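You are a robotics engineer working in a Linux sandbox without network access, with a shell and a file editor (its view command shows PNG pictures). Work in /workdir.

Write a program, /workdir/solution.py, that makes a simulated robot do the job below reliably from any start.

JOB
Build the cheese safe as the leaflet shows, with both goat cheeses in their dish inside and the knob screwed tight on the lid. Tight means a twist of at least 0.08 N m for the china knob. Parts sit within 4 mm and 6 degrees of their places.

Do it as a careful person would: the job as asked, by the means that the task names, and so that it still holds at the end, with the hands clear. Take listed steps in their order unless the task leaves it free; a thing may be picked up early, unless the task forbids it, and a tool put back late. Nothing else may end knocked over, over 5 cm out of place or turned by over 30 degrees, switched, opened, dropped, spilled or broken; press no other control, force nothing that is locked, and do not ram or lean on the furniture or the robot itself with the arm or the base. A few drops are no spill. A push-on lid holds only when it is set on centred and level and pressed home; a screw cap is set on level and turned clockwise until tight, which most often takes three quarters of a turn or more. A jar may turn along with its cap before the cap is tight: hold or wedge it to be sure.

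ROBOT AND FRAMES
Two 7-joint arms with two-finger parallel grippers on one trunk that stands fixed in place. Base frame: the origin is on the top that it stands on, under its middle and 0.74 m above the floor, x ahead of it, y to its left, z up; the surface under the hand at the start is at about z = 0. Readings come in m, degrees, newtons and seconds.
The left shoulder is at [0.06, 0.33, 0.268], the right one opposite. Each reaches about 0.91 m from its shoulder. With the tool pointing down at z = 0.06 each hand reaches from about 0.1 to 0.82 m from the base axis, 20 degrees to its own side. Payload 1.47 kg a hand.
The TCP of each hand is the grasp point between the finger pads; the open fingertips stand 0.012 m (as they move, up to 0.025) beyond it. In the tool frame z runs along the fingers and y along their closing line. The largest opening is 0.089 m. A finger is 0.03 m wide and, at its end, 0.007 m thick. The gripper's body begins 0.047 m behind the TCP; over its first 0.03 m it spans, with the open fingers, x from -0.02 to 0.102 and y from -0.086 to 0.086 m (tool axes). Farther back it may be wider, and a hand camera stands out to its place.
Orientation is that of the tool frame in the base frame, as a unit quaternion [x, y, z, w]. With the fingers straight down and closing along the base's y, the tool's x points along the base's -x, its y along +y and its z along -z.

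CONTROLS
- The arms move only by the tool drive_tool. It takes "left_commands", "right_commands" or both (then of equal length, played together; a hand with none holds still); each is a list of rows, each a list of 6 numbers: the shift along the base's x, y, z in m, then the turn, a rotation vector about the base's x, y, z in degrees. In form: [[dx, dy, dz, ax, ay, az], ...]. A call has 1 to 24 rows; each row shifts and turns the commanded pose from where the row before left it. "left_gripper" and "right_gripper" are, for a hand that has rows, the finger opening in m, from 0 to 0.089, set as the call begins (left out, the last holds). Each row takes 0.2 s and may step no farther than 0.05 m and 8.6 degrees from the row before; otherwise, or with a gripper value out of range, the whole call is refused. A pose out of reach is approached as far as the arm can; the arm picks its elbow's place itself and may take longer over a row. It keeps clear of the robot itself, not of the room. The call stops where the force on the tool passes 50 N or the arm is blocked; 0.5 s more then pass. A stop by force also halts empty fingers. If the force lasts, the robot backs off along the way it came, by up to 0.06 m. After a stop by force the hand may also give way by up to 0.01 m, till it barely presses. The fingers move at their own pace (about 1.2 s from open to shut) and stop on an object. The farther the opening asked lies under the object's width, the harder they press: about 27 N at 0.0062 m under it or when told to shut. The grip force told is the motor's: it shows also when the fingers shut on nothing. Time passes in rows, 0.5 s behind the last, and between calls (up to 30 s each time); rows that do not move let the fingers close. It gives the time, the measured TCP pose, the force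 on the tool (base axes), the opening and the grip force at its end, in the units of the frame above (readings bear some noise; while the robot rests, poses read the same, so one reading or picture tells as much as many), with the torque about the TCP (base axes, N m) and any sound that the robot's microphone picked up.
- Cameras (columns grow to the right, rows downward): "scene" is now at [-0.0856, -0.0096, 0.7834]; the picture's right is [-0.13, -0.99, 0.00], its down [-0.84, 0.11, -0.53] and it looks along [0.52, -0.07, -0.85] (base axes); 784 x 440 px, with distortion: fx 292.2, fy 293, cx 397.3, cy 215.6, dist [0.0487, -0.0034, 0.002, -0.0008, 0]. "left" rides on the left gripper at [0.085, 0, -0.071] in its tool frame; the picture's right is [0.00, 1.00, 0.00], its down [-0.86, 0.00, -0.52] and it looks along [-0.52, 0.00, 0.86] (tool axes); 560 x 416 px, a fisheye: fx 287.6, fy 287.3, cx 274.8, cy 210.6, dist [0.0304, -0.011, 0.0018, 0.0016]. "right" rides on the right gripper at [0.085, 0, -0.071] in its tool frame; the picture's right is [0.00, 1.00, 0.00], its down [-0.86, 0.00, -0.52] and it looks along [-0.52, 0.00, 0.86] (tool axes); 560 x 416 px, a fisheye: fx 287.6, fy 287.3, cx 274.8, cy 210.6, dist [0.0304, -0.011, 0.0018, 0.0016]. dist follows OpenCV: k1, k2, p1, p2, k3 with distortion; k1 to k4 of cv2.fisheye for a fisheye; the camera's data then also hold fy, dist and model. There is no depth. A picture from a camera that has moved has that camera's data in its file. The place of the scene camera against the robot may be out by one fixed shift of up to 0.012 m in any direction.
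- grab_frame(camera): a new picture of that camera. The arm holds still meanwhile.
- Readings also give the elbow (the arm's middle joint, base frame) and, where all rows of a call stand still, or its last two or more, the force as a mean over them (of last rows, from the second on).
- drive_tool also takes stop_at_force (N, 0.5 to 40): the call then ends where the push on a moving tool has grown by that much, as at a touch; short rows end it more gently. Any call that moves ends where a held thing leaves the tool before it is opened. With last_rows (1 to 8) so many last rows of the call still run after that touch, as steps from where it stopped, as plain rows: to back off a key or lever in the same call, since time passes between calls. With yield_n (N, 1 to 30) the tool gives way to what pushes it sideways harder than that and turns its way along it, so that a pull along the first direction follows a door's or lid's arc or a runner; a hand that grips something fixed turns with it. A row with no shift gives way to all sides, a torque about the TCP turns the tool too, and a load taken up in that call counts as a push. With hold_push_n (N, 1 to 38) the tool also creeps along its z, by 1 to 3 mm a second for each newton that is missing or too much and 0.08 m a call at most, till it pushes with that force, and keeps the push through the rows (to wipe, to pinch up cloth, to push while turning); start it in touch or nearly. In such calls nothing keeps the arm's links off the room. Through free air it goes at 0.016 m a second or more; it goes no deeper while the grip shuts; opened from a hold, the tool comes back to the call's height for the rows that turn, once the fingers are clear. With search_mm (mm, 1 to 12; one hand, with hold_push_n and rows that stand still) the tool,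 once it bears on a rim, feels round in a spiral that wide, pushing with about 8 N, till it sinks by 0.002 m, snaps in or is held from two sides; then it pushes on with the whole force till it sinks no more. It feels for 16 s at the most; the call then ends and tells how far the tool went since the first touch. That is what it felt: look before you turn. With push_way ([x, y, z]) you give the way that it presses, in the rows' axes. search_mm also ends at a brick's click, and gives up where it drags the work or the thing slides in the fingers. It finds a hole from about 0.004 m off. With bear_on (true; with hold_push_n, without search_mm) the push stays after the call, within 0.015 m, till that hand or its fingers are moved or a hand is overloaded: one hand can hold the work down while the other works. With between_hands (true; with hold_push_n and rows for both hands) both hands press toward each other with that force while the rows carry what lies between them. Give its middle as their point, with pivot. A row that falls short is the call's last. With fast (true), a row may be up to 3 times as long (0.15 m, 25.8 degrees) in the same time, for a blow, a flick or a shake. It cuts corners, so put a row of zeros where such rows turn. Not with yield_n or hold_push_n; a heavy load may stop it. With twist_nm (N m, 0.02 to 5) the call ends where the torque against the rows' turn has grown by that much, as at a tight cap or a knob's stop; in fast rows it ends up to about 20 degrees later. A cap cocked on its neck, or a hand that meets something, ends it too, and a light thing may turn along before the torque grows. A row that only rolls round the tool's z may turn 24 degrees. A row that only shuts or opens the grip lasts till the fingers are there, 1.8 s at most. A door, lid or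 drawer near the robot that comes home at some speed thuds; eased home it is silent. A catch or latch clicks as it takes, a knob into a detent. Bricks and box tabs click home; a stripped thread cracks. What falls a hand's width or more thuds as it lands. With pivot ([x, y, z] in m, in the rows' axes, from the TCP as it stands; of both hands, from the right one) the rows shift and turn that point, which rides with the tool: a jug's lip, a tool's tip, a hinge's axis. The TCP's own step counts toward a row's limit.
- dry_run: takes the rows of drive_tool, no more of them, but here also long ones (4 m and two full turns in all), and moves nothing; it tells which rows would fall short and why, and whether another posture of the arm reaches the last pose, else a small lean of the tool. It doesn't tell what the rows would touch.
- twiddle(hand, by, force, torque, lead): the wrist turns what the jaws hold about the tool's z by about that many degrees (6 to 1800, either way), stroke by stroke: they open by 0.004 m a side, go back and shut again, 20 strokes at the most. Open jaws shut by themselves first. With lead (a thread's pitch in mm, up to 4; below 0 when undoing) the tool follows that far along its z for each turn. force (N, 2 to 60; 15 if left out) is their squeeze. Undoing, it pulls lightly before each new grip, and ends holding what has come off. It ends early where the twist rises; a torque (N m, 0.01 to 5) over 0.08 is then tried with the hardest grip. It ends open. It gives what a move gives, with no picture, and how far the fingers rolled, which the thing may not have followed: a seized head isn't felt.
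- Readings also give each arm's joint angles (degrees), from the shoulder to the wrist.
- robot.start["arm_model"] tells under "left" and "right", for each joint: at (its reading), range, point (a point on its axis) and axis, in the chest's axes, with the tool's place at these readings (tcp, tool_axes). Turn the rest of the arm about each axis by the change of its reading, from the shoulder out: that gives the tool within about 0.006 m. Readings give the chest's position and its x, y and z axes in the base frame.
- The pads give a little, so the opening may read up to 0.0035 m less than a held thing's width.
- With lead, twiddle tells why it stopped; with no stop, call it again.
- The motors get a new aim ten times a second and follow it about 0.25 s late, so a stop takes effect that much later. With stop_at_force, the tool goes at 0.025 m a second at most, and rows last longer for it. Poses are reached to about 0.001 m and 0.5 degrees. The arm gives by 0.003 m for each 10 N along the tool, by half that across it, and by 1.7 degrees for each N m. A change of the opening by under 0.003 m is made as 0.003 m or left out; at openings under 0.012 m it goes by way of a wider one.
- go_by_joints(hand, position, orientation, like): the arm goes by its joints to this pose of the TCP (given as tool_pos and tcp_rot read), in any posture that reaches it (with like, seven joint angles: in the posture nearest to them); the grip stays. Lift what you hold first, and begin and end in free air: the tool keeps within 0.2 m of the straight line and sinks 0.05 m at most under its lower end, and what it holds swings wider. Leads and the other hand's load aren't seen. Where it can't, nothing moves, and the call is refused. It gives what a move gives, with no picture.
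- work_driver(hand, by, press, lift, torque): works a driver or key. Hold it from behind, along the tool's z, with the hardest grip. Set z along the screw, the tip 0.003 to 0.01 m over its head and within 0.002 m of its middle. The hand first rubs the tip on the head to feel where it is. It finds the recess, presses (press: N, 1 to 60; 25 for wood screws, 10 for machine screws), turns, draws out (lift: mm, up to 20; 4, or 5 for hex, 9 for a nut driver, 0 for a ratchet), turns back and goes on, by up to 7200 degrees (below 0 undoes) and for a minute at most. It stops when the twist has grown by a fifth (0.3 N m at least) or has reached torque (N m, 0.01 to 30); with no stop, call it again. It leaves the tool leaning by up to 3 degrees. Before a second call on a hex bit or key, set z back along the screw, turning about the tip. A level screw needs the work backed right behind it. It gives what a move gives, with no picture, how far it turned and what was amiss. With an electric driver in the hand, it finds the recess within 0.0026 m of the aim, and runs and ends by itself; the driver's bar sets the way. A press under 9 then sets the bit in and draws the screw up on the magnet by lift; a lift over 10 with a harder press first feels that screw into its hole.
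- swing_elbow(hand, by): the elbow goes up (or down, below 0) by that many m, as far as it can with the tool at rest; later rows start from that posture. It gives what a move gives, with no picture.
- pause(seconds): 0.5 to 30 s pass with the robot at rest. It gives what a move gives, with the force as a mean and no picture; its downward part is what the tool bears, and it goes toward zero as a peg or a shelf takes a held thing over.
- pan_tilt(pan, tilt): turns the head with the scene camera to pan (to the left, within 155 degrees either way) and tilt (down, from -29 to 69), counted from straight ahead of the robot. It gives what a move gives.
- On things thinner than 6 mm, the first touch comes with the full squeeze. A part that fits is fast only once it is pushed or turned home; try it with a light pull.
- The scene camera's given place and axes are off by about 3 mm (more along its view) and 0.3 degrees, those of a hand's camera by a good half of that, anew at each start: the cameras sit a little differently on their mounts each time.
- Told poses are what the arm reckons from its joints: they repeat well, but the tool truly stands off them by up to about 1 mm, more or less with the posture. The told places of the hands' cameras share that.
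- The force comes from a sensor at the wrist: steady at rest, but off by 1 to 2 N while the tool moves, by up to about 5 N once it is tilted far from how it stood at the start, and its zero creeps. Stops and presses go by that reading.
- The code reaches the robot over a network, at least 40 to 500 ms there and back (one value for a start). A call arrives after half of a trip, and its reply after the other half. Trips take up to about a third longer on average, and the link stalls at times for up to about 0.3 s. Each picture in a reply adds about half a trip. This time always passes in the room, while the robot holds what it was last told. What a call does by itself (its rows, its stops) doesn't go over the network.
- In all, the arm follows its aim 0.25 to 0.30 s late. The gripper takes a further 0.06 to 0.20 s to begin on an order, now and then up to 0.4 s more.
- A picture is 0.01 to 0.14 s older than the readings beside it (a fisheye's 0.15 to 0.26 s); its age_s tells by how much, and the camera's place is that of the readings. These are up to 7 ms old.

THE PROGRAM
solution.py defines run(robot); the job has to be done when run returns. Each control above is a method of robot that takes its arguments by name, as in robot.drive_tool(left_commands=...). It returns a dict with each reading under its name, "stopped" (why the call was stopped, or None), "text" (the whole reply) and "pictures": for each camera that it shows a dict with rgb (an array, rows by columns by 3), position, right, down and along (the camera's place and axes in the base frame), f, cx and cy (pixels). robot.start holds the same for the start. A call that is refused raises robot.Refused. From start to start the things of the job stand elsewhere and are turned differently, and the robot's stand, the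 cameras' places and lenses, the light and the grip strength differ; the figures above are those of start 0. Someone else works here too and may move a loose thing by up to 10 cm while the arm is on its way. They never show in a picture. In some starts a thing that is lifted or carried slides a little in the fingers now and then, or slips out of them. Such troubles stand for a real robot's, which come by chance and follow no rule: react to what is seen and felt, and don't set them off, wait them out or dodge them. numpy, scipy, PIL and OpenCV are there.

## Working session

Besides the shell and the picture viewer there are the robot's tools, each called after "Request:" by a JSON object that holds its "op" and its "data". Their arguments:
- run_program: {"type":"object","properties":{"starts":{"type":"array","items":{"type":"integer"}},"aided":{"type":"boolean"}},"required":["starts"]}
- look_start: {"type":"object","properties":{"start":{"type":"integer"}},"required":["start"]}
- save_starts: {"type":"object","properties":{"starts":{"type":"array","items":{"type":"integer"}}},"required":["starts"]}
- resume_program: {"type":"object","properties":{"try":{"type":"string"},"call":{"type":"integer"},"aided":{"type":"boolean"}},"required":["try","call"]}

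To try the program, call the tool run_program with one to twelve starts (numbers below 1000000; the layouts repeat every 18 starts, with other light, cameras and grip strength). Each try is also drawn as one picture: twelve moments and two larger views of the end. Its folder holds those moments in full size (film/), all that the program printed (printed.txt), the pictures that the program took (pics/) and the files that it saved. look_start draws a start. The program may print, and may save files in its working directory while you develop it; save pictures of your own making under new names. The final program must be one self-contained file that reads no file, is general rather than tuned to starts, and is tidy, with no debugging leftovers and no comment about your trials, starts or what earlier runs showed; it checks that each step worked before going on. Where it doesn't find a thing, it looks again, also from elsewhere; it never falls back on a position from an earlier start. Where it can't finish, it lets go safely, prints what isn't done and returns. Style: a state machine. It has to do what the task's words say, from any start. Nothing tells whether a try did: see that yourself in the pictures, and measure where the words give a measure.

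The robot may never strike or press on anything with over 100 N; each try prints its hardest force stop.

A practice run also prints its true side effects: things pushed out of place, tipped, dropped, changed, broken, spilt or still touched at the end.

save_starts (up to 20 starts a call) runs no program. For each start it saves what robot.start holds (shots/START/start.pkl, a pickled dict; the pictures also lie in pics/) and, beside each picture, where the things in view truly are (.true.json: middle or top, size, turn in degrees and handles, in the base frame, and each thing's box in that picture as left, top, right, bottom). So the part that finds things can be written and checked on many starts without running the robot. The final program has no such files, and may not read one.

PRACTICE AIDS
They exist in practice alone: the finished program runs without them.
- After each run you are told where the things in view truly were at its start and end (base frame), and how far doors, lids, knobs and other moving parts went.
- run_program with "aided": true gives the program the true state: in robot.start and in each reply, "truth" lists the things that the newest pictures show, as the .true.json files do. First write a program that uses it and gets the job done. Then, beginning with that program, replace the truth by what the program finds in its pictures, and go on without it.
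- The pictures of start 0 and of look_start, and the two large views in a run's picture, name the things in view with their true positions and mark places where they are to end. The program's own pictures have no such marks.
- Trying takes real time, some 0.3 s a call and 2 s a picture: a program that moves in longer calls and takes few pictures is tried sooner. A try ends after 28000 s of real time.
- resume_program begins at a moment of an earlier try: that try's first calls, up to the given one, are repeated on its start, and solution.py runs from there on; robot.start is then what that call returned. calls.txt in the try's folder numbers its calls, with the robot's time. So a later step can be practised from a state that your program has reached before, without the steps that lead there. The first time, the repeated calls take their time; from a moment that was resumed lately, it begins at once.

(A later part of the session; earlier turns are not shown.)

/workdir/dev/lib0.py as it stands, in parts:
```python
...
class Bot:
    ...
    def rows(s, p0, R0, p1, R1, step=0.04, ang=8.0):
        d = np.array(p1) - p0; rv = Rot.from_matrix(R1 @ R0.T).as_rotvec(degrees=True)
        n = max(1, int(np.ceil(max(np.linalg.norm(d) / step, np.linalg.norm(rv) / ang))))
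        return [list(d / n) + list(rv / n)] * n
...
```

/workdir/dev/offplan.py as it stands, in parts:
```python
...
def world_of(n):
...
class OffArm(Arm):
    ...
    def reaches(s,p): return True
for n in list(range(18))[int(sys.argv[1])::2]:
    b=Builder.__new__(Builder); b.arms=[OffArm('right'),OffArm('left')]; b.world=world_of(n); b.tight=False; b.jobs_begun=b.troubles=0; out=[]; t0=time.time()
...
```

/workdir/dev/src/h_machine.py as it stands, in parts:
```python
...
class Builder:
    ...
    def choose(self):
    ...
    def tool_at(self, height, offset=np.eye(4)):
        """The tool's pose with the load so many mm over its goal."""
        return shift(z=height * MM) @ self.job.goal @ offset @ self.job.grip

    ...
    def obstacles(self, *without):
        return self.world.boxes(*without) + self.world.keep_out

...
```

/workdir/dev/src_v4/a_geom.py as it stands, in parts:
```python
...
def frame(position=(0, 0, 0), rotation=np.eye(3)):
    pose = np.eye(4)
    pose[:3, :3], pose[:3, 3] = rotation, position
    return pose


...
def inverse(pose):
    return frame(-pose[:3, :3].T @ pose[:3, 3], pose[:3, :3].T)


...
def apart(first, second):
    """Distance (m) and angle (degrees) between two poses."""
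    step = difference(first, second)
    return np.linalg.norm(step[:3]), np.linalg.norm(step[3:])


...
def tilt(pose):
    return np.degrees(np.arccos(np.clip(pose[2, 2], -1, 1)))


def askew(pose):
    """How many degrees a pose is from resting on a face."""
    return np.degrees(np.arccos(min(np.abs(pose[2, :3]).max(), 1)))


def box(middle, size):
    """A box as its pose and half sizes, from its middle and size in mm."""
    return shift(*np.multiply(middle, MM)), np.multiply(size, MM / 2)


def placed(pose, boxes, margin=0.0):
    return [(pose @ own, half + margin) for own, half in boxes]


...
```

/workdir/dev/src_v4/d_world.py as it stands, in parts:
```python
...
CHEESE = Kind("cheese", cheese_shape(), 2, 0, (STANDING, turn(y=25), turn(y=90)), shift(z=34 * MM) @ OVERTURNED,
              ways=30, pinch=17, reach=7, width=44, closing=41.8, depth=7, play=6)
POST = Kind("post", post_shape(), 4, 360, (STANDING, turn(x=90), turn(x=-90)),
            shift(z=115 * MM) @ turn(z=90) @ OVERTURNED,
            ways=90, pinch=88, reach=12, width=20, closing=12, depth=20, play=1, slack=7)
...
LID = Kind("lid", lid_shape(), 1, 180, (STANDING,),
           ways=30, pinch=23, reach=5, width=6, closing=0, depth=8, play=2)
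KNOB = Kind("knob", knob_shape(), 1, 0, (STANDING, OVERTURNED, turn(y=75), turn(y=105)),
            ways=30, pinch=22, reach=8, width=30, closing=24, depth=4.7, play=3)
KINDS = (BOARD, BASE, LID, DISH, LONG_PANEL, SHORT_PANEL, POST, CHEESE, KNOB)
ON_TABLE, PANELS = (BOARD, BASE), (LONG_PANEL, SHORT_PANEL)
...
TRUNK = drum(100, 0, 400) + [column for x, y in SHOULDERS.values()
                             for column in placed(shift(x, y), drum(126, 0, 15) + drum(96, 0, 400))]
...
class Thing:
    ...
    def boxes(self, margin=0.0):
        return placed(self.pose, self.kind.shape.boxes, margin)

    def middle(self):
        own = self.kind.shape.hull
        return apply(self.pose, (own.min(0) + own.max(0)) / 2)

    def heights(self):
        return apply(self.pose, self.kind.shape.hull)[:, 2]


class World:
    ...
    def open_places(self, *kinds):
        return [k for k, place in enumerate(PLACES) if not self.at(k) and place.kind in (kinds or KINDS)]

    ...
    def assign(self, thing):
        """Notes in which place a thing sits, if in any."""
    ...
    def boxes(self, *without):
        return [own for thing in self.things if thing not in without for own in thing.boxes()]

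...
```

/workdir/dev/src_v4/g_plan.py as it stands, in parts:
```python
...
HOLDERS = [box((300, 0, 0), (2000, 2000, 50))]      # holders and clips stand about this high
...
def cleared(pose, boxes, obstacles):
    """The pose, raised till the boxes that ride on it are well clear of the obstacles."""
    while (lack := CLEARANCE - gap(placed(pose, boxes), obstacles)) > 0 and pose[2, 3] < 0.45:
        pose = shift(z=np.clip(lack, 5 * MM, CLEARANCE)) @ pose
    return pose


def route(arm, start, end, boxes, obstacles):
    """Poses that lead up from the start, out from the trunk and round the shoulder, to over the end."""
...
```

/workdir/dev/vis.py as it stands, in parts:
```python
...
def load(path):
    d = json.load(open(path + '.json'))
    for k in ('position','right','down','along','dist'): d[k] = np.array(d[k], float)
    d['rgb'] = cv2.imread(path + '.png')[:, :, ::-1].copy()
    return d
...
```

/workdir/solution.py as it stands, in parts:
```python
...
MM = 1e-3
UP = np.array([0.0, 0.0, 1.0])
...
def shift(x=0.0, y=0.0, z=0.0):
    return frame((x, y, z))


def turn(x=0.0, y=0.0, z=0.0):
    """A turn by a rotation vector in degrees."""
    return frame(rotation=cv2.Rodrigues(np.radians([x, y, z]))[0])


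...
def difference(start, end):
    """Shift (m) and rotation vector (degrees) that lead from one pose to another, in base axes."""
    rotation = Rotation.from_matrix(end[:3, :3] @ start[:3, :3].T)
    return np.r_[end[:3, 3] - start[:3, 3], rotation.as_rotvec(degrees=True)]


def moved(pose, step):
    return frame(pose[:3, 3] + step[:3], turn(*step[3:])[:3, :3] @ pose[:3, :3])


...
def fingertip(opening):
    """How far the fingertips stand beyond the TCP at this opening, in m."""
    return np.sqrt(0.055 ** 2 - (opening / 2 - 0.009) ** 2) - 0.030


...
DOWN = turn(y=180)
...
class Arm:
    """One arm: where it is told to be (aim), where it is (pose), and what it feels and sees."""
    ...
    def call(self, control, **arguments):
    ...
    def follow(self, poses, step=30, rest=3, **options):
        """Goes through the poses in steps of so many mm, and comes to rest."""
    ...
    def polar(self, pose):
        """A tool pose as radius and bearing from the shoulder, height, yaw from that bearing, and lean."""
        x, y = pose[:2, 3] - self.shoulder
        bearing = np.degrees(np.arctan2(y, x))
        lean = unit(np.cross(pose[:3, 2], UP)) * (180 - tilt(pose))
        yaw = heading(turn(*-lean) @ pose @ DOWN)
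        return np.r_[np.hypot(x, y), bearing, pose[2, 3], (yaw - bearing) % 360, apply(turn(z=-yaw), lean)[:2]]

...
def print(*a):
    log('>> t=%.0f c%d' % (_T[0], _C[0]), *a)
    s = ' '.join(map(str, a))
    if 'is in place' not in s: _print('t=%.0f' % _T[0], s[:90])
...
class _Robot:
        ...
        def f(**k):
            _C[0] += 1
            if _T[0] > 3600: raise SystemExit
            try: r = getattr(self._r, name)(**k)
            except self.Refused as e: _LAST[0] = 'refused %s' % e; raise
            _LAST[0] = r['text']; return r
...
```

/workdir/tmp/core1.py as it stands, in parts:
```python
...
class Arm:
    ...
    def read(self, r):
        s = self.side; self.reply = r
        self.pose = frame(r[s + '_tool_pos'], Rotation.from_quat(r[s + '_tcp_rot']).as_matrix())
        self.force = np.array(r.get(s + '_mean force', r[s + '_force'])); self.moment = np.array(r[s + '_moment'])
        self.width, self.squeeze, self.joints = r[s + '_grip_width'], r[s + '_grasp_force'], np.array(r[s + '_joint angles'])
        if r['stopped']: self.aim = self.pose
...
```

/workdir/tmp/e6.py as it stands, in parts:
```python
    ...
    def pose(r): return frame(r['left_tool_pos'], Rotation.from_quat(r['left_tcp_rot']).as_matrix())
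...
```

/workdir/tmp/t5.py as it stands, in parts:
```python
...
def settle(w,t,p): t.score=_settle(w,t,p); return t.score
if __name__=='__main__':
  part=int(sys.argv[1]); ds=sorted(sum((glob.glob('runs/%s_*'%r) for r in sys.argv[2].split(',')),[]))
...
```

```bash
cd /workdir; cat > tmp/x1.py <<'EOF'

np.set_printoptions(suppress=True, linewidth=200, precision=1)
def run(robot):
    arm = Arm(robot, 'left'); side='left'
    def F(tag):
        r = arm.call(robot.pause, seconds=0.5); f=np.array(r[side+'_force']); print(tag, arm.pose[:3,3]*1000, 'F', f, 'aim-pose', difference(arm.pose, arm.aim)[:3]*1000); return f
    def T(tag):
        r = robot.grab_frame(camera='left')
        for t in r.get('truth', []):
            if 'panel' in t['name'] and t['centre'][0] < 0.4 and ('board' in t['name'] or t['centre'][0]<.26): print('   ', tag, t['name'], t['centre'], t['yaw'], t['tilt'])
    tip = fingertip(0)
    def at(x, y, z, yaw=90): return shift(x*MM, y*MM, z*MM+tip) @ turn(z=yaw) @ DOWN
    def rel(x=0,y=0,z=0,a=0,**k): arm.follow([moved(arm.aim, np.array([x*MM,y*MM,z*MM,0,0,a]))], **k)
    print(arm.polar(arm.aim))
    arm.follow([at(180, 0, 150, 180)], opening=0); T('start')
    arm.follow([at(180, 0, 150)]); arm.follow([at(180, 110, 20)]); f0=F('free')
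    arm.follow([at(180,110,-5)], step=2, guard=3); F('table')
    rel(z=-3); F('press'); rel(y=15, step=3); F('drag'); rel(y=-15, step=3); F('back'); rel(z=30)
    arm.follow([at(179, 2, 25)]); F('free')
    arm.follow([at(179,2,0)], step=2, guard=3); F('panel'); rel(z=-2); F('press')
    rel(y=30, step=5); F('drag'); rel(y=60, step=10); F('drag'); rel(a=2); F('turn'); rel(z=60); T('dragged')
    arm.follow([at(115, 92, 60)]); arm.follow([at(115, 92, 10)]); F('free'); arm.follow([at(115,92,-5)], step=2, guard=2); F('table'); z0=(arm.pose[2,3]-tip)/MM
    arm.follow([at(115,92,z0+2)]); F('free'); arm.follow([at(145,92,z0+2)], step=2, guard=1.5); F('wall')
    for k in range(3): rel(x=1); F('push')
    x0=arm.aim[0,3]/MM; R=95; pts=[]
    for a in np.arange(5,91,5):
        c=4*min(a/50,1); r=R-1*a/90
        pts.append(at(x0+R+c-r*np.cos(np.radians(a)), 92, (z0+2)*np.cos(np.radians(a))+z0*np.sin(np.radians(a))+r*np.sin(np.radians(a))))
    for k in range(0,18,6): arm.follow(pts[k:k+6]); F('arc'); T('arc')
    rel(z=30); T('end')
EOF
cat dev/src/[a-g]*.py tmp/x1.py > solution.py
```

```text
(no output)
```

Request:
{"op": "resume_program", "data": {"try": "020_start0", "call": 63, "aided": true}}

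```text
start 0: the program crashed; ended at 124 s after 14 calls; force stops 1, the hardest at 50 N; side effects: none; picture: runs/027_start0/film.png
truly, at the start (base frame, m): cheese safe base middle [0.351, -0.125, 0.013], turned -97.0 degrees; grooved post middle [0.275, 0.24, 0.068], turned -90.0 degrees; grooved post middle [0.275, 0.18, 0.068], turned 0.0 degrees; grooved post middle [0.275, 0.12, 0.068], turned -90.0 degrees; grooved post middle [0.275, 0.06, 0.068], turned 0.0 degrees; long gauze panel middle [0.505, 0.205, 0.057], turned -90.0 degrees; long gauze panel middle [0.405, 0.205, 0.057], turned -90.0 degrees; short gauze panel middle [0.455, 0.075, 0.057], turned -90.0 degrees; short gauze panel middle [0.35, 0.075, 0.057], turned -90.0 degrees; blue stoneware dish middle [0.317, -0.327, 0.018], turned -75.0 degrees; goat cheese middle [0.328, -0.451, 0.027], turned -88.0 degrees; goat cheese middle [0.268, -0.519, 0.027], turned -15.0 degrees; cheese safe lid middle [0.459, -0.394, 0.036], turned -88.0 degrees; china knob middle [0.227, -0.325, 0.026], turned 65.0 degrees; panel board middle [0.39, 0.15, 0.015], turned -90.0 degrees; lid board middle [0.381, -0.397, 0.011], turned -88.0 degrees
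truly, at the end (base frame, m): cheese safe base middle [0.351, -0.125, 0.013], turned -97.0 degrees; grooved post middle [0.275, 0.24, 0.068], turned -90.0 degrees; grooved post middle [0.275, 0.18, 0.068], turned 0.0 degrees; grooved post middle [0.275, 0.12, 0.068], turned -90.0 degrees; grooved post middle [0.275, 0.06, 0.068], turned 0.0 degrees; long gauze panel middle [0.505, 0.205, 0.057], turned -90.0 degrees; long gauze panel middle [0.179, 0.002, 0.003], turned -92.0 degrees; short gauze panel middle [0.455, 0.075, 0.057], turned -90.0 degrees; short gauze panel middle [0.35, 0.075, 0.057], turned -90.0 degrees; blue stoneware dish middle [0.317, -0.327, 0.018], turned -75.0 degrees; goat cheese middle [0.328, -0.451, 0.027], turned -88.0 degrees; goat cheese middle [0.268, -0.519, 0.027], turned -15.0 degrees; cheese safe lid middle [0.459, -0.394, 0.036], turned -88.0 degrees; china knob middle [0.227, -0.325, 0.026], turned 65.0 degrees; panel board middle [0.39, 0.15, 0.015], turned -90.0 degrees
[  0.4 -67.    0.2 157.   -0.2   0.1]
    start long gauze panel [0.179, 0.002, 0.003] -92.0 90
    start panel board [0.39, 0.15, 0.015] -90.0 0
free [180.3 110.1  44. ] F [0.3 0.  0. ] aim-pose [-0.3 -0.1  0.3]
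table [180.6 109.7  24.1] F [0.1 0.3 0. ] aim-pose [-0.1  0.1  0. ]
press [180.6 109.6  24.1] F [-1.6  3.7  9.8] aim-pose [-0.1  0.2 -3. ]
drag [181.9 121.6  24. ] F [-0.3 -3.3  5.5] aim-pose [-1.4  3.2 -2.9]
Traceback (most recent call last):
  File "solution.py", line 1165, in run
    rel(z=-3); F('press'); rel(y=15, step=3); F('drag'); rel(y=-15, step=3); F('back'); rel(z=30)
                                                         ~~~^^^^^^^^^^^^^^^
  File "solution.py", line 1160, in rel
    def rel(x=0,y=0,z=0,a=0,**k): arm.follow([moved(arm.aim, np.array([x*MM,y*MM,z*MM,0,0,a]))], **k)
                                  ~~~~~~~~~~^^^^^^^^^^^^^^^^^^^^^^^^^^^^^^^^^^^^^^^^^^^^^^^^^^^^^^^^^
  File "solution.py", line 960, in follow
    return self.drive(rows + [self.STILL] * rest, **options)
           ~~~~~~~~~~^^^^^^^^^^^^^^^^^^^^^^^^^^^^^^^^^^^^^^^
  File "solution.py", line 943, in drive
    raise Trouble(reply["stopped"])
<run_path>.Trouble: stopped in row 7 (left hand): the force on the tool passed its limit at 50 N (the readings are from after the stop); the commanded pose is now the measured one
```

```bash
cd /workdir
python - <<'EOF'
s=open('tmp/x1.py').read()
a=s.index("    arm.follow([at(180, 0, 150)]);"); b=s.index("    arm.follow([at(179, 2, 25)])")
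s=s[:a]+"    arm.follow([at(180, 0, 150)])\n"+s[b:]
s=s.replace("rel(y=30, step=5); F('drag'); rel(y=60, step=10); F('drag'); rel(a=2); F('turn')","rel(y=30, step=5, guard=15); F('drag'); rel(y=-15, step=3, guard=15); F('back'); rel(y=75, step=10, guard=15); F('drag'); rel(a=2); F('turn')")
open('tmp/x1.py','w').write(s)
EOF
cat dev/src/[a-g]*.py tmp/x1.py > solution.py
```

```text
(no output)
```

Request:
{"op": "resume_program", "data": {"try": "020_start0", "call": 63, "aided": true}}

```text
start 0: the program ran to its end; ended at 173 s after 47 calls; force stops 0; side effects: none; picture: runs/028_start0/film.png
truly, at the start (base frame, m): cheese safe base middle [0.351, -0.125, 0.013], turned -97.0 degrees; grooved post middle [0.275, 0.24, 0.068], turned -90.0 degrees; grooved post middle [0.275, 0.18, 0.068], turned 0.0 degrees; grooved post middle [0.275, 0.12, 0.068], turned -90.0 degrees; grooved post middle [0.275, 0.06, 0.068], turned 0.0 degrees; long gauze panel middle [0.505, 0.205, 0.057], turned -90.0 degrees; long gauze panel middle [0.405, 0.205, 0.057], turned -90.0 degrees; short gauze panel middle [0.455, 0.075, 0.057], turned -90.0 degrees; short gauze panel middle [0.35, 0.075, 0.057], turned -90.0 degrees; blue stoneware dish middle [0.317, -0.327, 0.018], turned -75.0 degrees; goat cheese middle [0.328, -0.451, 0.027], turned -88.0 degrees; goat cheese middle [0.268, -0.519, 0.027], turned -15.0 degrees; cheese safe lid middle [0.459, -0.394, 0.036], turned -88.0 degrees; china knob middle [0.227, -0.325, 0.026], turned 65.0 degrees; panel board middle [0.39, 0.15, 0.015], turned -90.0 degrees; lid board middle [0.381, -0.397, 0.011], turned -88.0 degrees
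truly, at the end (base frame, m): cheese safe base middle [0.351, -0.125, 0.013], turned -97.0 degrees; grooved post middle [0.278, 0.239, 0.068], turned -90.0 degrees; grooved post middle [0.278, 0.179, 0.068], turned 0.0 degrees; grooved post middle [0.279, 0.119, 0.068], turned -90.0 degrees; grooved post middle [0.279, 0.06, 0.068], turned 0.0 degrees; long gauze panel middle [0.508, 0.206, 0.057], turned -90.0 degrees; long gauze panel middle [0.189, 0.09, 0.003], turned -90.0 degrees; short gauze panel middle [0.458, 0.075, 0.057], turned -90.0 degrees; short gauze panel middle [0.354, 0.075, 0.057], turned -90.0 degrees; blue stoneware dish middle [0.317, -0.327, 0.018], turned -75.0 degrees; goat cheese middle [0.328, -0.451, 0.027], turned -88.0 degrees; goat cheese middle [0.268, -0.519, 0.027], turned -15.0 degrees; cheese safe lid middle [0.459, -0.394, 0.036], turned -88.0 degrees; china knob middle [0.227, -0.325, 0.026], turned 65.0 degrees; panel board middle [0.393, 0.15, 0.015], turned -90.0 degrees
[  0.4 -67.    0.2 157.   -0.2   0.1]
    start long gauze panel [0.179, 0.002, 0.003] -92.0 90
    start panel board [0.39, 0.15, 0.015] -90.0 0
free [180.1   1.9  49. ] F [0.3 0.1 0.1] aim-pose [-1.1  0.1  0.3]
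panel [179.3   1.9  29.5] F [0.1 0.3 0.2] aim-pose [-0.1  0.   0. ]
press [179.4   1.5  29.4] F [-0.4  2.   5. ] aim-pose [-0.2  0.4 -1.9]
drag [180.3  29.9  29.6] F [ 0.2 -1.6  3.5] aim-pose [-1.1  2.  -2.1]
back [180.3  17.3  29.5] F [0.7 2.6 5.6] aim-pose [-1.1 -0.4 -2. ]
drag [180.   90.4  29.5] F [-1.2 -1.8  4.5] aim-pose [-0.8  1.5 -2. ]
turn [180.2  90.8  29.5] F [ 1.  -1.6  3.9] aim-pose [-1.   1.1 -2. ]
    dragged long gauze panel [0.179, 0.09, 0.003] -92.0 90
    dragged panel board [0.39, 0.15, 0.015] -90.0 0
free [115.6  92.3  33.9] F [ 0.3  0.2 -0.3] aim-pose [-0.6 -0.3  0.4]
table [115.7  92.   24.2] F [0.  0.4 0. ] aim-pose [ 0.   0.  -0.1]
free [114.6  92.1  26.3] F [ 0.1  0.1 -0.3] aim-pose [ 0.4 -0.1 -0.1]
wall [134.7  92.4  26.1] F [-0.3  0.1 -0.4] aim-pose [ 0.1  0.  -0.1]
push [135.4  92.5  26.1] F [-1.2  0.6 -0.3] aim-pose [ 0.4 -0.1 -0.1]
push [135.7  92.5  26.1] F [-3.2  0.3  0. ] aim-pose [ 1.1 -0.1 -0.1]
push [136.7  92.2  25.9] F [-4.2  0.1 -0.1] aim-pose [1.1 0.2 0.1]
arc [151.2  91.9  74.3] F [-6.   0.   3.1] aim-pose [ 2.   0.1 -1.1]
    arc long gauze panel [0.197, 0.09, 0.027] -90.0 59
    arc panel board [0.393, 0.15, 0.015] -90.0 0
arc [188.6  91.8 106.8] F [-0.1  0.  -0.3] aim-pose [1.  0.2 0.1]
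    arc long gauze panel [0.189, 0.09, 0.003] -90.0 90
    arc panel board [0.393, 0.15, 0.015] -90.0 0
arc [235.9  91.9 118.4] F [ 0.  -0.2 -0.5] aim-pose [ 0.9  0.1 -0.2]
    arc long gauze panel [0.189, 0.09, 0.003] -90.0 90
    arc panel board [0.393, 0.15, 0.015] -90.0 0
    end long gauze panel [0.189, 0.09, 0.003] -90.0 90
    end panel board [0.393, 0.15, 0.015] -90.0 0
```

```bash
cd /workdir; grep -n grab runs/028_start0/calls.txt | tail -8; cat > tmp/x1.py <<'EOF'

np.set_printoptions(suppress=True, linewidth=200, precision=1)
def run(robot):
    arm = Arm(robot, 'left'); side='left'
    def F():
        return np.array(arm.call(robot.pause, seconds=0.5)[side+'_force'])
    def T():
        r = robot.grab_frame(camera='left')
        for t in r.get('truth', []):
            if 'gauze' in t['name'] and t['centre'][0]<.26: return t['centre'], t['tilt']
        return None, None
    tip = fingertip(0)
    def at(x, y, z, yaw=90): return shift(x*MM, y*MM, z*MM+tip) @ turn(z=yaw) @ DOWN
    def rel(x=0,y=0,z=0,a=0,**k): arm.follow([moved(arm.aim, np.array([x*MM,y*MM,z*MM,0,0,a]))], **k)
    for h in (1.5, 3.5):
        arm.follow([at(115, 92, 130)], opening=0); arm.follow([at(115, 92, 10)]); arm.follow([at(115,92,h)], step=3); f0=F()
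        arm.follow([at(155,92,h)], step=2, guard=1.5)
        for k in range(5):
            if F()[0]-f0[0] < -2.5: break
            rel(x=0.7)
        x0=arm.pose[0,3]/MM; h=(arm.pose[2,3]-tip)/MM; extra=1.0; print('h',h,'x0',x0)
        for a in np.arange(10,91,10):
            pts=[]
            for b in (a-5,a):
                c,s=np.cos(np.radians(b)),np.sin(np.radians(b))
                pts.append(at(x0+95-(95-extra)*c-(6-h)*s, 92, (95-extra)*s+h*c))
            arm.follow(pts, rest=2); f=F()-f0; rad=-f[0]*c+f[2]*s; cen,tl=T()
            print(a, 'extra %.1f rad %.1f tan %.1f'%(extra,rad,f[0]*s+f[2]*c), (arm.pose[:3,3]-tip*UP)*1000, cen, tl)
            extra+=np.clip((4-rad)/5,-.7,.7)
            if tl==90: break
        rel(z=20); print('end',T())
        if T()[1]<5:
            arm.follow([at(260,92,125)]); arm.follow([at(260,92,88)]); arm.follow([at(215,92,88)], step=5); rel(z=40); print('knocked',T())
EOF
cat dev/src/[a-g]*.py tmp/x1.py > solution.py; tail -3 runs/028_start0/calls.txt
```

```text
63:63 98.2 s grab_frame
65:65 99.8 s grab_frame
67:67 103.6 s grab_frame
84:84 135.3 s grab_frame
102:102 162.8 s grab_frame
105:105 166.8 s grab_frame
108:108 170.8 s grab_frame
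110:110 172.7 s grab_frame
108 170.8 s grab_frame
109 172.5 s drive_tool
110 172.7 s grab_frame
```

Request:
{"op": "resume_program", "data": {"try": "028_start0", "call": 110, "aided": true}}

```text
start 0: the program ran to its end; ended at 225 s after 39 calls; force stops 0; side effects: none; picture: runs/029_start0/film.png
truly, at the start (base frame, m): cheese safe base middle [0.351, -0.125, 0.013], turned -97.0 degrees; grooved post middle [0.275, 0.24, 0.068], turned -90.0 degrees; grooved post middle [0.275, 0.18, 0.068], turned 0.0 degrees; grooved post middle [0.275, 0.12, 0.068], turned -90.0 degrees; grooved post middle [0.275, 0.06, 0.068], turned 0.0 degrees; long gauze panel middle [0.505, 0.205, 0.057], turned -90.0 degrees; long gauze panel middle [0.405, 0.205, 0.057], turned -90.0 degrees; short gauze panel middle [0.455, 0.075, 0.057], turned -90.0 degrees; short gauze panel middle [0.35, 0.075, 0.057], turned -90.0 degrees; blue stoneware dish middle [0.317, -0.327, 0.018], turned -75.0 degrees; goat cheese middle [0.328, -0.451, 0.027], turned -88.0 degrees; goat cheese middle [0.268, -0.519, 0.027], turned -15.0 degrees; cheese safe lid middle [0.459, -0.394, 0.036], turned -88.0 degrees; china knob middle [0.227, -0.325, 0.026], turned 65.0 degrees; panel board middle [0.39, 0.15, 0.015], turned -90.0 degrees; lid board middle [0.381, -0.397, 0.011], turned -88.0 degrees
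truly, at the end (base frame, m): cheese safe base middle [0.351, -0.125, 0.013], turned -97.0 degrees; grooved post middle [0.279, 0.239, 0.068], turned -89.0 degrees; grooved post middle [0.279, 0.18, 0.068], turned 0.0 degrees; grooved post middle [0.28, 0.12, 0.068], turned -90.0 degrees; grooved post middle [0.28, 0.06, 0.068], turned 0.0 degrees; long gauze panel middle [0.509, 0.206, 0.057], turned -90.0 degrees; long gauze panel middle [0.193, 0.09, 0.003], turned -90.0 degrees; short gauze panel middle [0.46, 0.076, 0.057], turned -90.0 degrees; short gauze panel middle [0.355, 0.075, 0.057], turned -90.0 degrees; blue stoneware dish middle [0.317, -0.327, 0.018], turned -75.0 degrees; goat cheese middle [0.328, -0.451, 0.027], turned -88.0 degrees; goat cheese middle [0.268, -0.519, 0.027], turned -15.0 degrees; cheese safe lid middle [0.459, -0.394, 0.036], turned -88.0 degrees; china knob middle [0.227, -0.325, 0.026], turned 65.0 degrees; panel board middle [0.395, 0.15, 0.015], turned -90.0 degrees
h 1.3413601349978563 x0 138.4
10 extra 1.0 rad 0.4 tan 0.1 [139.7  92.7  18.4] [0.192, 0.09, 0.011] 80
20 extra 1.7 rad -0.1 tan 0.1 [143.7  92.8  33.5] [0.191, 0.09, 0.003] 90
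end ([0.191, 0.09, 0.003], 90)
h 4.041360134997854 x0 140.7
10 extra 1.0 rad 0.2 tan -0.1 [142.3  92.6  19.8] [0.193, 0.09, 0.003] 90
end ([0.193, 0.09, 0.003], 90)
```

```bash
cd /workdir; python - <<'EOF'
s=open('tmp/x1.py').read()
a=s.index("    for h in (1.5, 3.5)")
s=s[:a]+'''    for h, pre, step in ((1.5, 2.5, 10), (3, 2.5, 10), (2, 3, 15)):
        arm.follow([at(115, 92, 130)], opening=0); arm.follow([at(115, 92, 10)]); arm.follow([at(115,92,h)], step=3); f0=F()
        arm.follow([at(165,92,h)], step=2, guard=1.5); rel(x=2)
        h=(arm.pose[2,3]-tip)/MM; print('h',h, F())
        for a in np.arange(step,91,step):
            x,_,z=(arm.pose[:3,3]-tip*UP)/MM; pts=[]
            if a<=50:
                b=np.arcsin((z-h)/95); wall=x+95*np.cos(b)+(6-h)*np.sin(b)
            for b in (a-step/2,a):
                c,s=np.cos(np.radians(b)),np.sin(np.radians(b))
                pts.append(at(wall-(95-pre)*c-(6-h)*s, 92, (95-pre)*s+h*c))
            arm.follow(pts, rest=2); f=F()-f0; rad=-f[0]*c+f[2]*s; cen,tl=T()
            print(a, 'wall %.1f rad %.1f tan %.1f'%(wall,rad,f[0]*s+f[2]*c), (arm.pose[:3,3]-tip*UP)*1000, cen, tl)
            if tl==90: break
        rel(z=20); print('end',T())
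        if T()[1]<5:
            arm.follow([at(285,92,135)]); arm.follow([at(285,92,130)]); arm.follow([at(wall+14,92,130)]); arm.follow([at(wall+14,92,90)]); arm.follow([at(wall-20,92,90)], step=5); rel(z=40); print('knocked',T())
'''
open('tmp/x1.py','w').write(s)
EOF
cat dev/src/[a-g]*.py tmp/x1.py > solution.py
```

```text
(no output)
```

Request:
{"op": "resume_program", "data": {"try": "028_start0", "call": 110, "aided": true}}

```text
start 0: the program ran to its end; ended at 267 s after 72 calls; force stops 0; side effects: none; picture: runs/030_start0/film.png
truly, at the start (base frame, m): cheese safe base middle [0.351, -0.125, 0.013], turned -97.0 degrees; grooved post middle [0.275, 0.24, 0.068], turned -90.0 degrees; grooved post middle [0.275, 0.18, 0.068], turned 0.0 degrees; grooved post middle [0.275, 0.12, 0.068], turned -90.0 degrees; grooved post middle [0.275, 0.06, 0.068], turned 0.0 degrees; long gauze panel middle [0.505, 0.205, 0.057], turned -90.0 degrees; long gauze panel middle [0.405, 0.205, 0.057], turned -90.0 degrees; short gauze panel middle [0.455, 0.075, 0.057], turned -90.0 degrees; short gauze panel middle [0.35, 0.075, 0.057], turned -90.0 degrees; blue stoneware dish middle [0.317, -0.327, 0.018], turned -75.0 degrees; goat cheese middle [0.328, -0.451, 0.027], turned -88.0 degrees; goat cheese middle [0.268, -0.519, 0.027], turned -15.0 degrees; cheese safe lid middle [0.459, -0.394, 0.036], turned -88.0 degrees; china knob middle [0.227, -0.325, 0.026], turned 65.0 degrees; panel board middle [0.39, 0.15, 0.015], turned -90.0 degrees; lid board middle [0.381, -0.397, 0.011], turned -88.0 degrees
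truly, at the end (base frame, m): cheese safe base middle [0.351, -0.125, 0.013], turned -97.0 degrees; grooved post middle [0.282, 0.24, 0.068], turned -89.0 degrees; grooved post middle [0.283, 0.18, 0.068], turned 0.0 degrees; grooved post middle [0.284, 0.12, 0.068], turned -90.0 degrees; grooved post middle [0.284, 0.06, 0.068], turned 0.0 degrees; long gauze panel middle [0.513, 0.206, 0.057], turned -89.0 degrees; long gauze panel middle [0.197, 0.089, 0.003], turned -90.0 degrees; short gauze panel middle [0.464, 0.076, 0.057], turned -90.0 degrees; short gauze panel middle [0.359, 0.075, 0.057], turned -90.0 degrees; blue stoneware dish middle [0.317, -0.327, 0.018], turned -75.0 degrees; goat cheese middle [0.328, -0.451, 0.027], turned -88.0 degrees; goat cheese middle [0.268, -0.519, 0.027], turned -15.0 degrees; cheese safe lid middle [0.459, -0.394, 0.036], turned -88.0 degrees; china knob middle [0.227, -0.325, 0.026], turned 65.0 degrees; panel board middle [0.398, 0.151, 0.015], turned -90.0 degrees
h 1.2413601349978536 [-3.  -0.4  0.2]
10 wall 233.6 rad 2.2 tan -0.2 [140.8  92.7  18.2] [0.193, 0.09, 0.011] 80
20 wall 235.1 rad 4.9 tan 0.2 [145.3  92.9  32.8] [0.195, 0.09, 0.018] 70
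30 wall 236.5 rad 5.6 tan -0.1 [152.5  92.8  48.3] [0.199, 0.09, 0.026] 60
40 wall 237.4 rad 4.0 tan 0.2 [162.7  92.7  61.8] [0.204, 0.09, 0.032] 50
50 wall 238.9 rad 8.3 tan 0.6 [175.2  92.5  73.6] [0.21, 0.09, 0.038] 40
60 wall 238.9 rad 5.7 tan -0.1 [188.2  92.5  82.5] [0.216, 0.09, 0.042] 30
70 wall 238.9 rad 3.8 tan 0.2 [203.3  92.4  89.3] [0.223, 0.09, 0.045] 19
80 wall 238.9 rad 3.0 tan 0.0 [218.7  92.4  93.1] [0.231, 0.09, 0.047] 10
90 wall 238.9 rad 3.6 tan -0.1 [234.2  92.3  94.1] [0.238, 0.09, 0.047] 0
end ([0.238, 0.09, 0.047], 0)
knocked ([0.187, 0.089, 0.003], 90)
h 4.041360134997854 [-3.2 -0.3  1.4]
10 wall 237.9 rad -0.5 tan -0.2 [145.7  92.5  19.7] [0.195, 0.089, 0.003] 90
end ([0.195, 0.089, 0.003], 90)
h 2.141360134997855 [-2.7 -0.1  1.1]
15 wall 238.0 rad -0.1 tan -0.2 [147.6  92.9  26.1] [0.197, 0.089, 0.003] 90
end ([0.197, 0.089, 0.003], 90)
```

```bash
cd /workdir
for d in runs/018_* runs/02[456]_*; do f=$d/log.txt; [ -f $f ] || f=$d/printed.txt; awk -v d=$d '/^JOB/{j=$0} /left the tool|no longer in the/{ if ($1==">>" || $1 ~ /^t=/) print d, substr(j,1,70), "|", substr($0,1,50), prev} {prev=substr($0,length($0)-22)}' $f; done; for d in runs/02[456]_*; do echo -n "$d $(grep -c ^JOB $d/log.txt); "; done
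```

```text
runs/025_start57 JOB t=244 c115 right cheese [ 171.2 -267.2   16.2] tilt 0 -> place 2 [ | >> t=272 c130 GRASP: stopped in row 6 (right hand)  [ 173.2 -265.8   88.6]
runs/025_start57 JOB t=1992 c1056 left post [140.4  78.    9. ] tilt 89 -> place None [ | >> t=2024 c1069 CARRY: stopped in row 4 (left hand d'] [140.9 101.7  89.8]
runs/025_start57 JOB t=2504 c1313 left post [140.4  77.6   8.7] tilt 89 -> place None [ | >> t=2542 c1332 INSERT: stopped in row 1 (left han  [] [140.2 102.7  46.3]
runs/025_start57 JOB t=3388 c1787 right post [140.9  20.3  57.5] tilt 0 -> place None [ | >> t=3413 c1799 CARRY: stopped in row 5 (right han  [] [203.6  27.1 191.1]
runs/025_start57 JOB t=3464 c1823 left post [218.4 -31.4   9.4] tilt 90 -> place None [ | >> t=3522 c1838 CARRY: stopped in row 11 (left han d'] [138.  102.2 111.8]
runs/026_start62 JOB t=280 c177 right cheese [ 179.1 -332.6   17. ] tilt 0 -> place 2 [ | >> t=303 c189 GRASP: stopped in row 9 (right hand)  [ 181.9 -332.2   92.9]
runs/026_start62 JOB t=872 c600 left short panel [350.8 225.   57.5] tilt 0 -> place 10 | >> t=893 c616 CARRY: stopped in row 7 (left hand):  [] [346.9 181.  207.3]
runs/026_start63 JOB t=287 c187 right cheese [ 167.9 -455.5   27. ] tilt 0 -> place 2 [ | >> t=314 c204 CARRY: stopped in row 7 (right hand)  [ 258.7 -459.2  110.7]
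runs/026_start64 JOB t=318 c175 right cheese [ 269.9 -395.    27. ] tilt 0 -> place 2 [ | >> t=341 c186 GRASP: stopped in row 2 (right hand)  [ 268.7 -395.2   43.4]
runs/024_start38 34; runs/024_start39 12; runs/024_start47 18; runs/024_start54 19; runs/025_start55 15; runs/025_start56 18; runs/025_start57 44; runs/025_start58 10; runs/025_start59 8; runs/025_start60 22; runs/026_start61 16; runs/026_start62 12; runs/026_start63 17; runs/026_start64 17; runs/026_start65 14; runs/026_start66 14; runs/026_start67 13; runs/026_start68 13; 
```

```bash
cd /workdir; for s in 61 62 63 64 65 66 67 68; do echo == $s; awk '/^JOB/{p=($0 ~ /cheese/)} p&&/^JOB|grip|left the tool|load/' runs/026_start$s/log.txt | grep -v "^>>" | sed -e 's/-> place.*pick/pick/' -e 's/put .*//' | tr -s ' ' | awk '/^JOB/{printf "\n%s |", $0; n=0; next} n<2 || /left/{printf "%s |", substr($0,1,62); n++}'; echo; done
```

```text
== 61

JOB t=267 c136 right cheese [ 289.6 -392.1 27. ] tilt 0 pick [237.8 -15.1 43.4 165.1 0. 0. ]  | grip 41.8 -> w 43.5 F 2.9 | load #29 0.57 [ 1.7 0.3 -0.3 0. 0.5 0. ] w 43.5 F 3.3 |
JOB t=339 c177 right cheese [ 156. -407.8 17. ] tilt 0 pick [127.2 -38.8 37.3 188.8 0. -30. ]  | grip 41.8 -> w 43.5 F 3.8 | load #36 0.51 [ 1.4 0.3 -0.3 -0. -0.2 0. ] w 43.5 F 3.5 |
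== 62

JOB t=219 c135 right cheese [ 346.5 -402. 25.5] tilt 26 pick [297.6 -15.4 40.3 168.8 -22.2 -12.8]  | grip 41.8 -> w 43.5 F 4.1 | load #29 0.60 [ 1. 0.7 0.4 0. 0.1 -0. ] w 43.5 F 4.4 |
JOB t=280 c177 right cheese [ 179.1 -332.6 17. ] tilt 0 pick [122.8 -1.2 37.3 181.2 0. -30. ]  | grip 41.8 -> w 43.2 F 5.4 | ! 302.8 stopped in row 9 (right hand): the held thing left th |
JOB t=400 c256 right cheese [ 172.5 -325. 17. ] tilt 0 pick [116.2 2.4 37.3 177.6 0. -30. ]  | grip 41.8 -> w 43.2 F 4.9 | load #51 0.76 [-0.2 0.4 -0.7 0. -0.5 -0. ] w 43.2 F 5.0 |
== 63

JOB t=234 c146 right cheese [ 235.1 -412. 27. ] tilt 0 pick [200.3 -25.3 46.4 175.3 0. 0. ]  | grip 41.8 -> w 43.7 F 4.3 | load #29 0.76 [-0.7 0.2 -0.3 -0. -0.1 0. ] w 43.7 F 5.1 |
JOB t=287 c187 right cheese [ 167.9 -455.5 27. ] tilt 0 pick [163.8 -49.2 47.6 169.2 0. -15. ]  | grip 41.8 -> w 43.7 F 3.4 | load #36 0.58 [-0. 0.2 0.1 0. 0.2 -0. ] w 43.7 F 3.5 | ! 313.8 stopped in row 7 (right hand): the held thing left th |
JOB t=407 c271 right cheese [ 219.1 -461.4 27. ] tilt 0 pick [206.3 -39.6 43.4 189.6 0. 0. ]  | grip 41.8 -> w 43.3 F 2.5 | load #52 0.65 [-0.4 0.2 -0.7 0. -0. -0. ] w 43.3 F 3.3 |
== 64

JOB t=250 c136 right cheese [ 327. -412.5 27. ] tilt 0 pick [279.5 -17.2 43.4 167.2 0. 0. ]  | grip 41.8 -> w 43.6 F 3.1 | load #29 0.60 [ 1.3 0.3 -0.3 0. 0.3 -0. ] w 43.6 F 2.8 |
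JOB t=318 c175 right cheese [ 269.9 -395. 27. ] tilt 0 pick [219.7 -17.2 43.4 167.2 0. 0. ]  | ! 340.6 stopped in row 2 (right hand): the held thing left th |
JOB t=445 c253 right cheese [ 269.6 -395.6 27.1] tilt 0 pick [219.7 -17.4 43.6 167.4 0. 0. ]  | grip 41.8 -> w 43.2 F 4.0 | load #51 0.68 [ 1.4 0.3 -0.8 -0. 0.4 -0. ] w 43.2 F 3.0 |
== 65

JOB t=224 c137 right cheese [ 357.6 -312.8 27. ] tilt 0 pick [298.1 3.3 43.4 176.7 0. 0. ]  | grip 41.8 -> w 43.6 F 3.5 | load #29 0.77 [ 0.5 0.9 0.1 -0. 0.1 -0. ] w 43.6 F 3.0 |
JOB t=278 c175 right cheese [ 238.9 -344.2 28. ] tilt 4 pick [178.8 -3.9 48.5 143.8 3.7 -15. ]  | grip 41.8 -> w 43.6 F 2.8 | load #36 0.78 [ 0.3 0.9 0.4 -0. -0.2 -0. ] w 43.6 F 2.6 |
== 66

JOB t=260 c136 right cheese [ 176.1 -412.7 24.2] tilt 29 pick [143.4 -37.4 44.2 194.2 -14.2 -19.2]  | grip 41.8 -> w 43.6 F 3.6 | load #29 0.57 [-1.9 0.5 -0.1 -0. -0.3 -0. ] w 43.6 F 3.5 |
JOB t=330 c175 right cheese [ 302.3 -468. 21.9] tilt 77 pick [271.4 -26.6 34.6 295.7 0. -32.3]  | grip 41.8 -> w 43.2 F 4.8 | load #36 0.70 [-1.1 0.4 -0.3 -0. -0.2 0. ] w 43.2 F 4.7 |
== 67

JOB t=281 c134 right cheese [ 348.5 -399.7 27. ] tilt 0 pick [296.8 -13.6 43.4 193.6 0. 0. ]  | grip 41.8 -> w 43.0 F 3.4 | load #29 0.75 [-1. -0. -0.4 0.1 -0.2 0. ] w 43.0 F 3.4 |
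JOB t=356 c173 right cheese [ 219.4 -423. 24.1] tilt 22 pick [181.5 -31.5 44.1 182.6 -10.7 -11. ]  | grip 41.8 -> w 43.7 F 4.2 | load #36 0.64 [-1.2 -0.1 -0.4 0. 0.2 -0. ] w 43.7 F 3.5 |
== 68

JOB t=233 c136 right cheese [ 301.9 -370.4 27. ] tilt 0 pick [245.3 -9.5 43.4 189.5 0. 0. ]  | grip 41.8 -> w 43.2 F 2.1 | grip 41.2 -> w 43.2 F 3.5 |
JOB t=298 c178 right cheese [ 191.4 -341.9 27. ] tilt 0 pick [135.5 -5. 47.3 185. 0. -30. ]  | grip 41.8 -> w 43.5 F 3.2 | load #36 0.58 [-0.4 0.1 -1.5 0. -0.2 -0. ] w 43.5 F 2.9 |
```

```bash
cd /workdir; cat > dev/drops.py <<'EOF'
# own rough MuJoCo model: where do dropped parts come to rest?  usage: drops.py part(0/1)
src=open('dev/offplan.py').read(); exec(src[:src.index('for n in list(range(18))')])
import mujoco
def fixtures(w):
    out=[]
    for t in w.things:
        P=frame(t.pose[:3,3]*(1,1,0),t.pose[:3,:3])
        if t.kind in PANELS: out+=placed(P,[box((0,y,20),(60,4,20)) for y in (-5.5,5.5)])
        if t.kind is POST: out+=placed(P,[box((x,y,15.5),(28 if y else 3.4,28 if x else 3.4,11)) for x,y in ((-12.3,0),(12.3,0),(0,-12.3),(0,12.3))])
        if t.kind is LID: out+=placed(P,[box((x,0,16),(14,90,12)) for x in (-50,50)])
    return out
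def geom(pose,half,extra=''):
    q=Rotation.from_matrix(pose[:3,:3]).as_quat()
    return '<geom type="box" pos="%f %f %f" quat="%f %f %f %f" size="%f %f %f" %s/>'%(*pose[:3,3],q[3],*q[:3],*half,extra)
def solids(t):
    if t.kind is CHEESE: return '<geom type="cylinder" pos="%f %f %f" size="0.022 0.017"/>'%tuple(t.middle())
    return ''.join(geom(*b) for b in t.boxes())
def drop(w,fix,thing,pose,vel,rng):
    q=Rotation.from_matrix(pose[:3,:3]).as_quat(); k=thing.kind
    own={CHEESE:'<geom type="cylinder" pos="0 0 .017" size="0.022 0.017"/>',KNOB:'<geom type="cylinder" pos="0 0 .0235" size="0.015 0.0075"/><geom type="cylinder" pos="0 0 .008" size="0.0097 0.008"/>'}.get(k) or ''.join(geom(*b) for b in k.shape.boxes)
    xml='<mujoco><option timestep="0.001" cone="elliptic" impratio="10"/><default><geom friction="0.5 0.005 0.0005" condim="6" solref="0.006 1" density="500"/></default><worldbody><geom type="plane" size="2 2 .1"/>'+''.join(solids(t) for t in w.things if t is not thing)+''.join(geom(*b) for b in fix+TRUNK)+'<body pos="%f %f %f" quat="%f %f %f %f"><freejoint/>%s</body></worldbody></mujoco>'%(*pose[:3,3],q[3],*q[:3],own)
    m=mujoco.MjModel.from_xml_string(xml); d=mujoco.MjData(m); d.qvel[:3]=vel+rng.normal(0,.01,3); d.qvel[3:]=rng.normal(0,.25,3)
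    mujoco.mj_step(m,d,2500)
    return frame(d.qpos[:3].copy(),Rotation.from_quat(np.r_[d.qpos[4:7],d.qpos[3]]).as_matrix())
if __name__=='__main__':
  part=int(sys.argv[1]); rng=np.random.default_rng(part); out=[]
  for n in list(range(18))[part::2]:
    b=Builder.__new__(Builder); b.arms=[OffArm('right'),OffArm('left')]; b.world=w=world_of(n); b.tight=False; b.jobs_begun=b.troubles=0; fix=fixtures(w)
    while w.open_places() and b.jobs_begun<18:
        b.choose(); j=b.job; obs=b.obstacles(j.thing); pick=j.thing.pose@j.grip; top=cleared(pick,j.boxes(),obs+HOLDERS)
        path=[pick,top]+route(j.arm,top,b.tool_at(j.depth+25),j.boxes(),obs)+[b.tool_at(j.depth+20)]; rows=[]; P=pick
        for k,(s,e) in enumerate(zip(path,path[1:])):
            dist,ang=apart(s,e); c=int(np.ceil(max(dist/(0.01 if k==0 else .025),ang/8.4)-1e-3)); rows+=[difference(s,e)/max(c,1)]*c
        for _ in range(4 if j.thing.kind in PANELS else 2):
            k=int(len(rows)*rng.random()**1.3); P=pick
            for r in rows[:k]: P=moved(P,r)
            rest=drop(w,fix,j.thing,P@inverse(j.grip),rows[k][:3]/0.2,rng)
            out.append((n,[(t.kind.name,t.pose,t.place) for t in w.things if t is not j.thing],j.thing.kind.name,rest,fix))
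        j.thing.pose=j.goal; w.assign(j.thing)
  pickle.dump(out,open('tmp/drops%d.pkl'%part,'wb'))
EOF
(OMP_NUM_THREADS=1 timeout 560 python dev/drops.py 0 > tmp/o0.txt 2>&1 &  OMP_NUM_THREADS=1 timeout 560 python dev/drops.py 1 > tmp/o1.txt 2>&1; wait); cat tmp/o0.txt tmp/o1.txt
cat > tmp/t8.py <<'EOF'
exec(open('dev/off.py').read()); from collections import Counter
D=pickle.load(open('tmp/drops0.pkl','rb'))+pickle.load(open('tmp/drops1.pkl','rb')); K={k.name:k for k in KINDS}; C={}
for n,things,name,P,fix in D:
    t=Thing(K[name],P); lo=t.heights().min()*1000; lv='table' if lo<2 else 'board' if lo<12 else 'z<33' if lo<33 else 'high'
    if 'panel' in name:
        sl=np.degrees(np.arccos(abs(P[2,1]))); u=np.degrees(np.arctan2(abs(P[2,0]),abs(P[2,2])))
        key=('flat' if sl<1.5 else 'lean<10' if sl<10 else 'lean<25' if sl<25 else 'lean<45' if sl<45 else 'lean<85' if sl<85 else 'stand', '' if sl<1.5 else 'long' if u<20 else 'corner' if u<70 else 'side', lv); name='panel'
    else: key=(int(round(tilt(P)/10)*10) if askew(P)>1.5 else 'rest%d'%round(tilt(P),-1),lv)
    C.setdefault(name,Counter())[key]+=1
for k,c in C.items(): print(k,sum(c.values()),c.most_common())
EOF
python tmp/t8.py
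```

```text
dish 36 [(('rest0', 'board'), 18), (('rest0', 'z<33'), 7), ((30, 'table'), 4), ((10, 'table'), 2), ((10, 'board'), 2), ((20, 'table'), 1), ((50, 'table'), 1), ((40, 'board'), 1)]
cheese 72 [(('rest0', 'board'), 27), (('rest0', 'table'), 11), (('rest0', 'high'), 8), ((20, 'table'), 5), ((90, 'board'), 4), (('rest180', 'table'), 4), ((90, 'table'), 4), ((20, 'z<33'), 3), (('rest0', 'z<33'), 2), ((30, 'table'), 1), ((130, 'board'), 1), ((10, 'table'), 1), ((90, 'z<33'), 1)]
post 144 [(('rest0', 'board'), 53), (('rest0', 'table'), 26), (('rest0', 'z<33'), 15), (('rest90', 'board'), 9), ((100, 'table'), 9), (('rest90', 'table'), 6), ((100, 'board'), 4), ((40, 'board'), 3), ((110, 'table'), 3), (('rest90', 'z<33'), 3), ((80, 'table'), 2), ((30, 'board'), 2), ((30, 'z<33'), 2), ((70, 'table'), 2), ((80, 'board'), 2), ((70, 'board'), 1), ((90, 'z<33'), 1), ((100, 'z<33'), 1)]
panel 288 [(('stand', 'long', 'board'), 96), (('stand', 'long', 'table'), 39), (('stand', 'corner', 'high'), 13), (('lean<85', 'long', 'board'), 12), (('stand', 'long', 'high'), 12), (('lean<25', 'long', 'board'), 10), (('lean<85', 'long', 'table'), 10), (('lean<25', 'long', 'table'), 10), (('stand', 'corner', 'table'), 9), (('flat', '', 'table'), 8), (('lean<25', 'corner', 'board'), 6), (('lean<45', 'long', 'table'), 5), (('stand', 'side', 'table'), 5), (('lean<25', 'corner', 'table'), 5), (('lean<85', 'side', 'table'), 4), (('lean<10', 'long', 'table'), 4), (('lean<10', 'corner', 'table'), 4), (('lean<85', 'corner', 'high'), 4), (('stand', 'long', 'z<33'), 3), (('lean<85', 'side', 'board'), 3), (('lean<10', 'side', 'table'), 2), (('lean<25', 'side', 'table'), 2), (('stand', 'side', 'z<33'), 2), (('lean<45', 'side', 'table'), 2), (('flat', '', 'high'), 2), (('lean<85', 'corner', 'table'), 2),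 (('lean<10', 'long', 'z<33'), 1), (('lean<10', 'corner', 'z<33'), 1), (('lean<10', 'long', 'board'), 1), (('lean<25', 'long', 'z<33'), 1), (('lean<25', 'side', 'board'), 1), (('lean<45', 'corner', 'z<33'), 1), (('lean<85', 'long', 'z<33'), 1), (('lean<45', 'long', 'high'), 1), (('flat', '', 'z<33'), 1), (('lean<45', 'corner', 'table'), 1), (('lean<45', 'corner', 'board'), 1), (('lean<85', 'side', 'z<33'), 1), (('lean<10', 'corner', 'board'), 1), (('flat', '', 'board'), 1)]
lid 36 [(('rest0', 'z<33'), 15), (('rest0', 'high'), 9), ((10, 'board'), 3), ((30, 'z<33'), 3), ((40, 'board'), 2), ((30, 'board'), 1), (('rest0', 'table'), 1), ((0, 'board'), 1), ((70, 'table'), 1)]
knob 50 [(('rest0', 'table'), 31), ((70, 'table'), 5), (('rest0', 'high'), 4), ((70, 'board'), 3), ((90, 'table'), 3), (('rest180', 'table'), 2), ((70, 'high'), 1), ((140, 'table'), 1)]/workdir/tmp/t8.py:6: RuntimeWarning: invalid value encountered in arccos
  sl=np.degrees(np.arccos(abs(P[2,1]))); u=np.degrees(np.arctan2(abs(P[2,0]),abs(P[2,2])))
```

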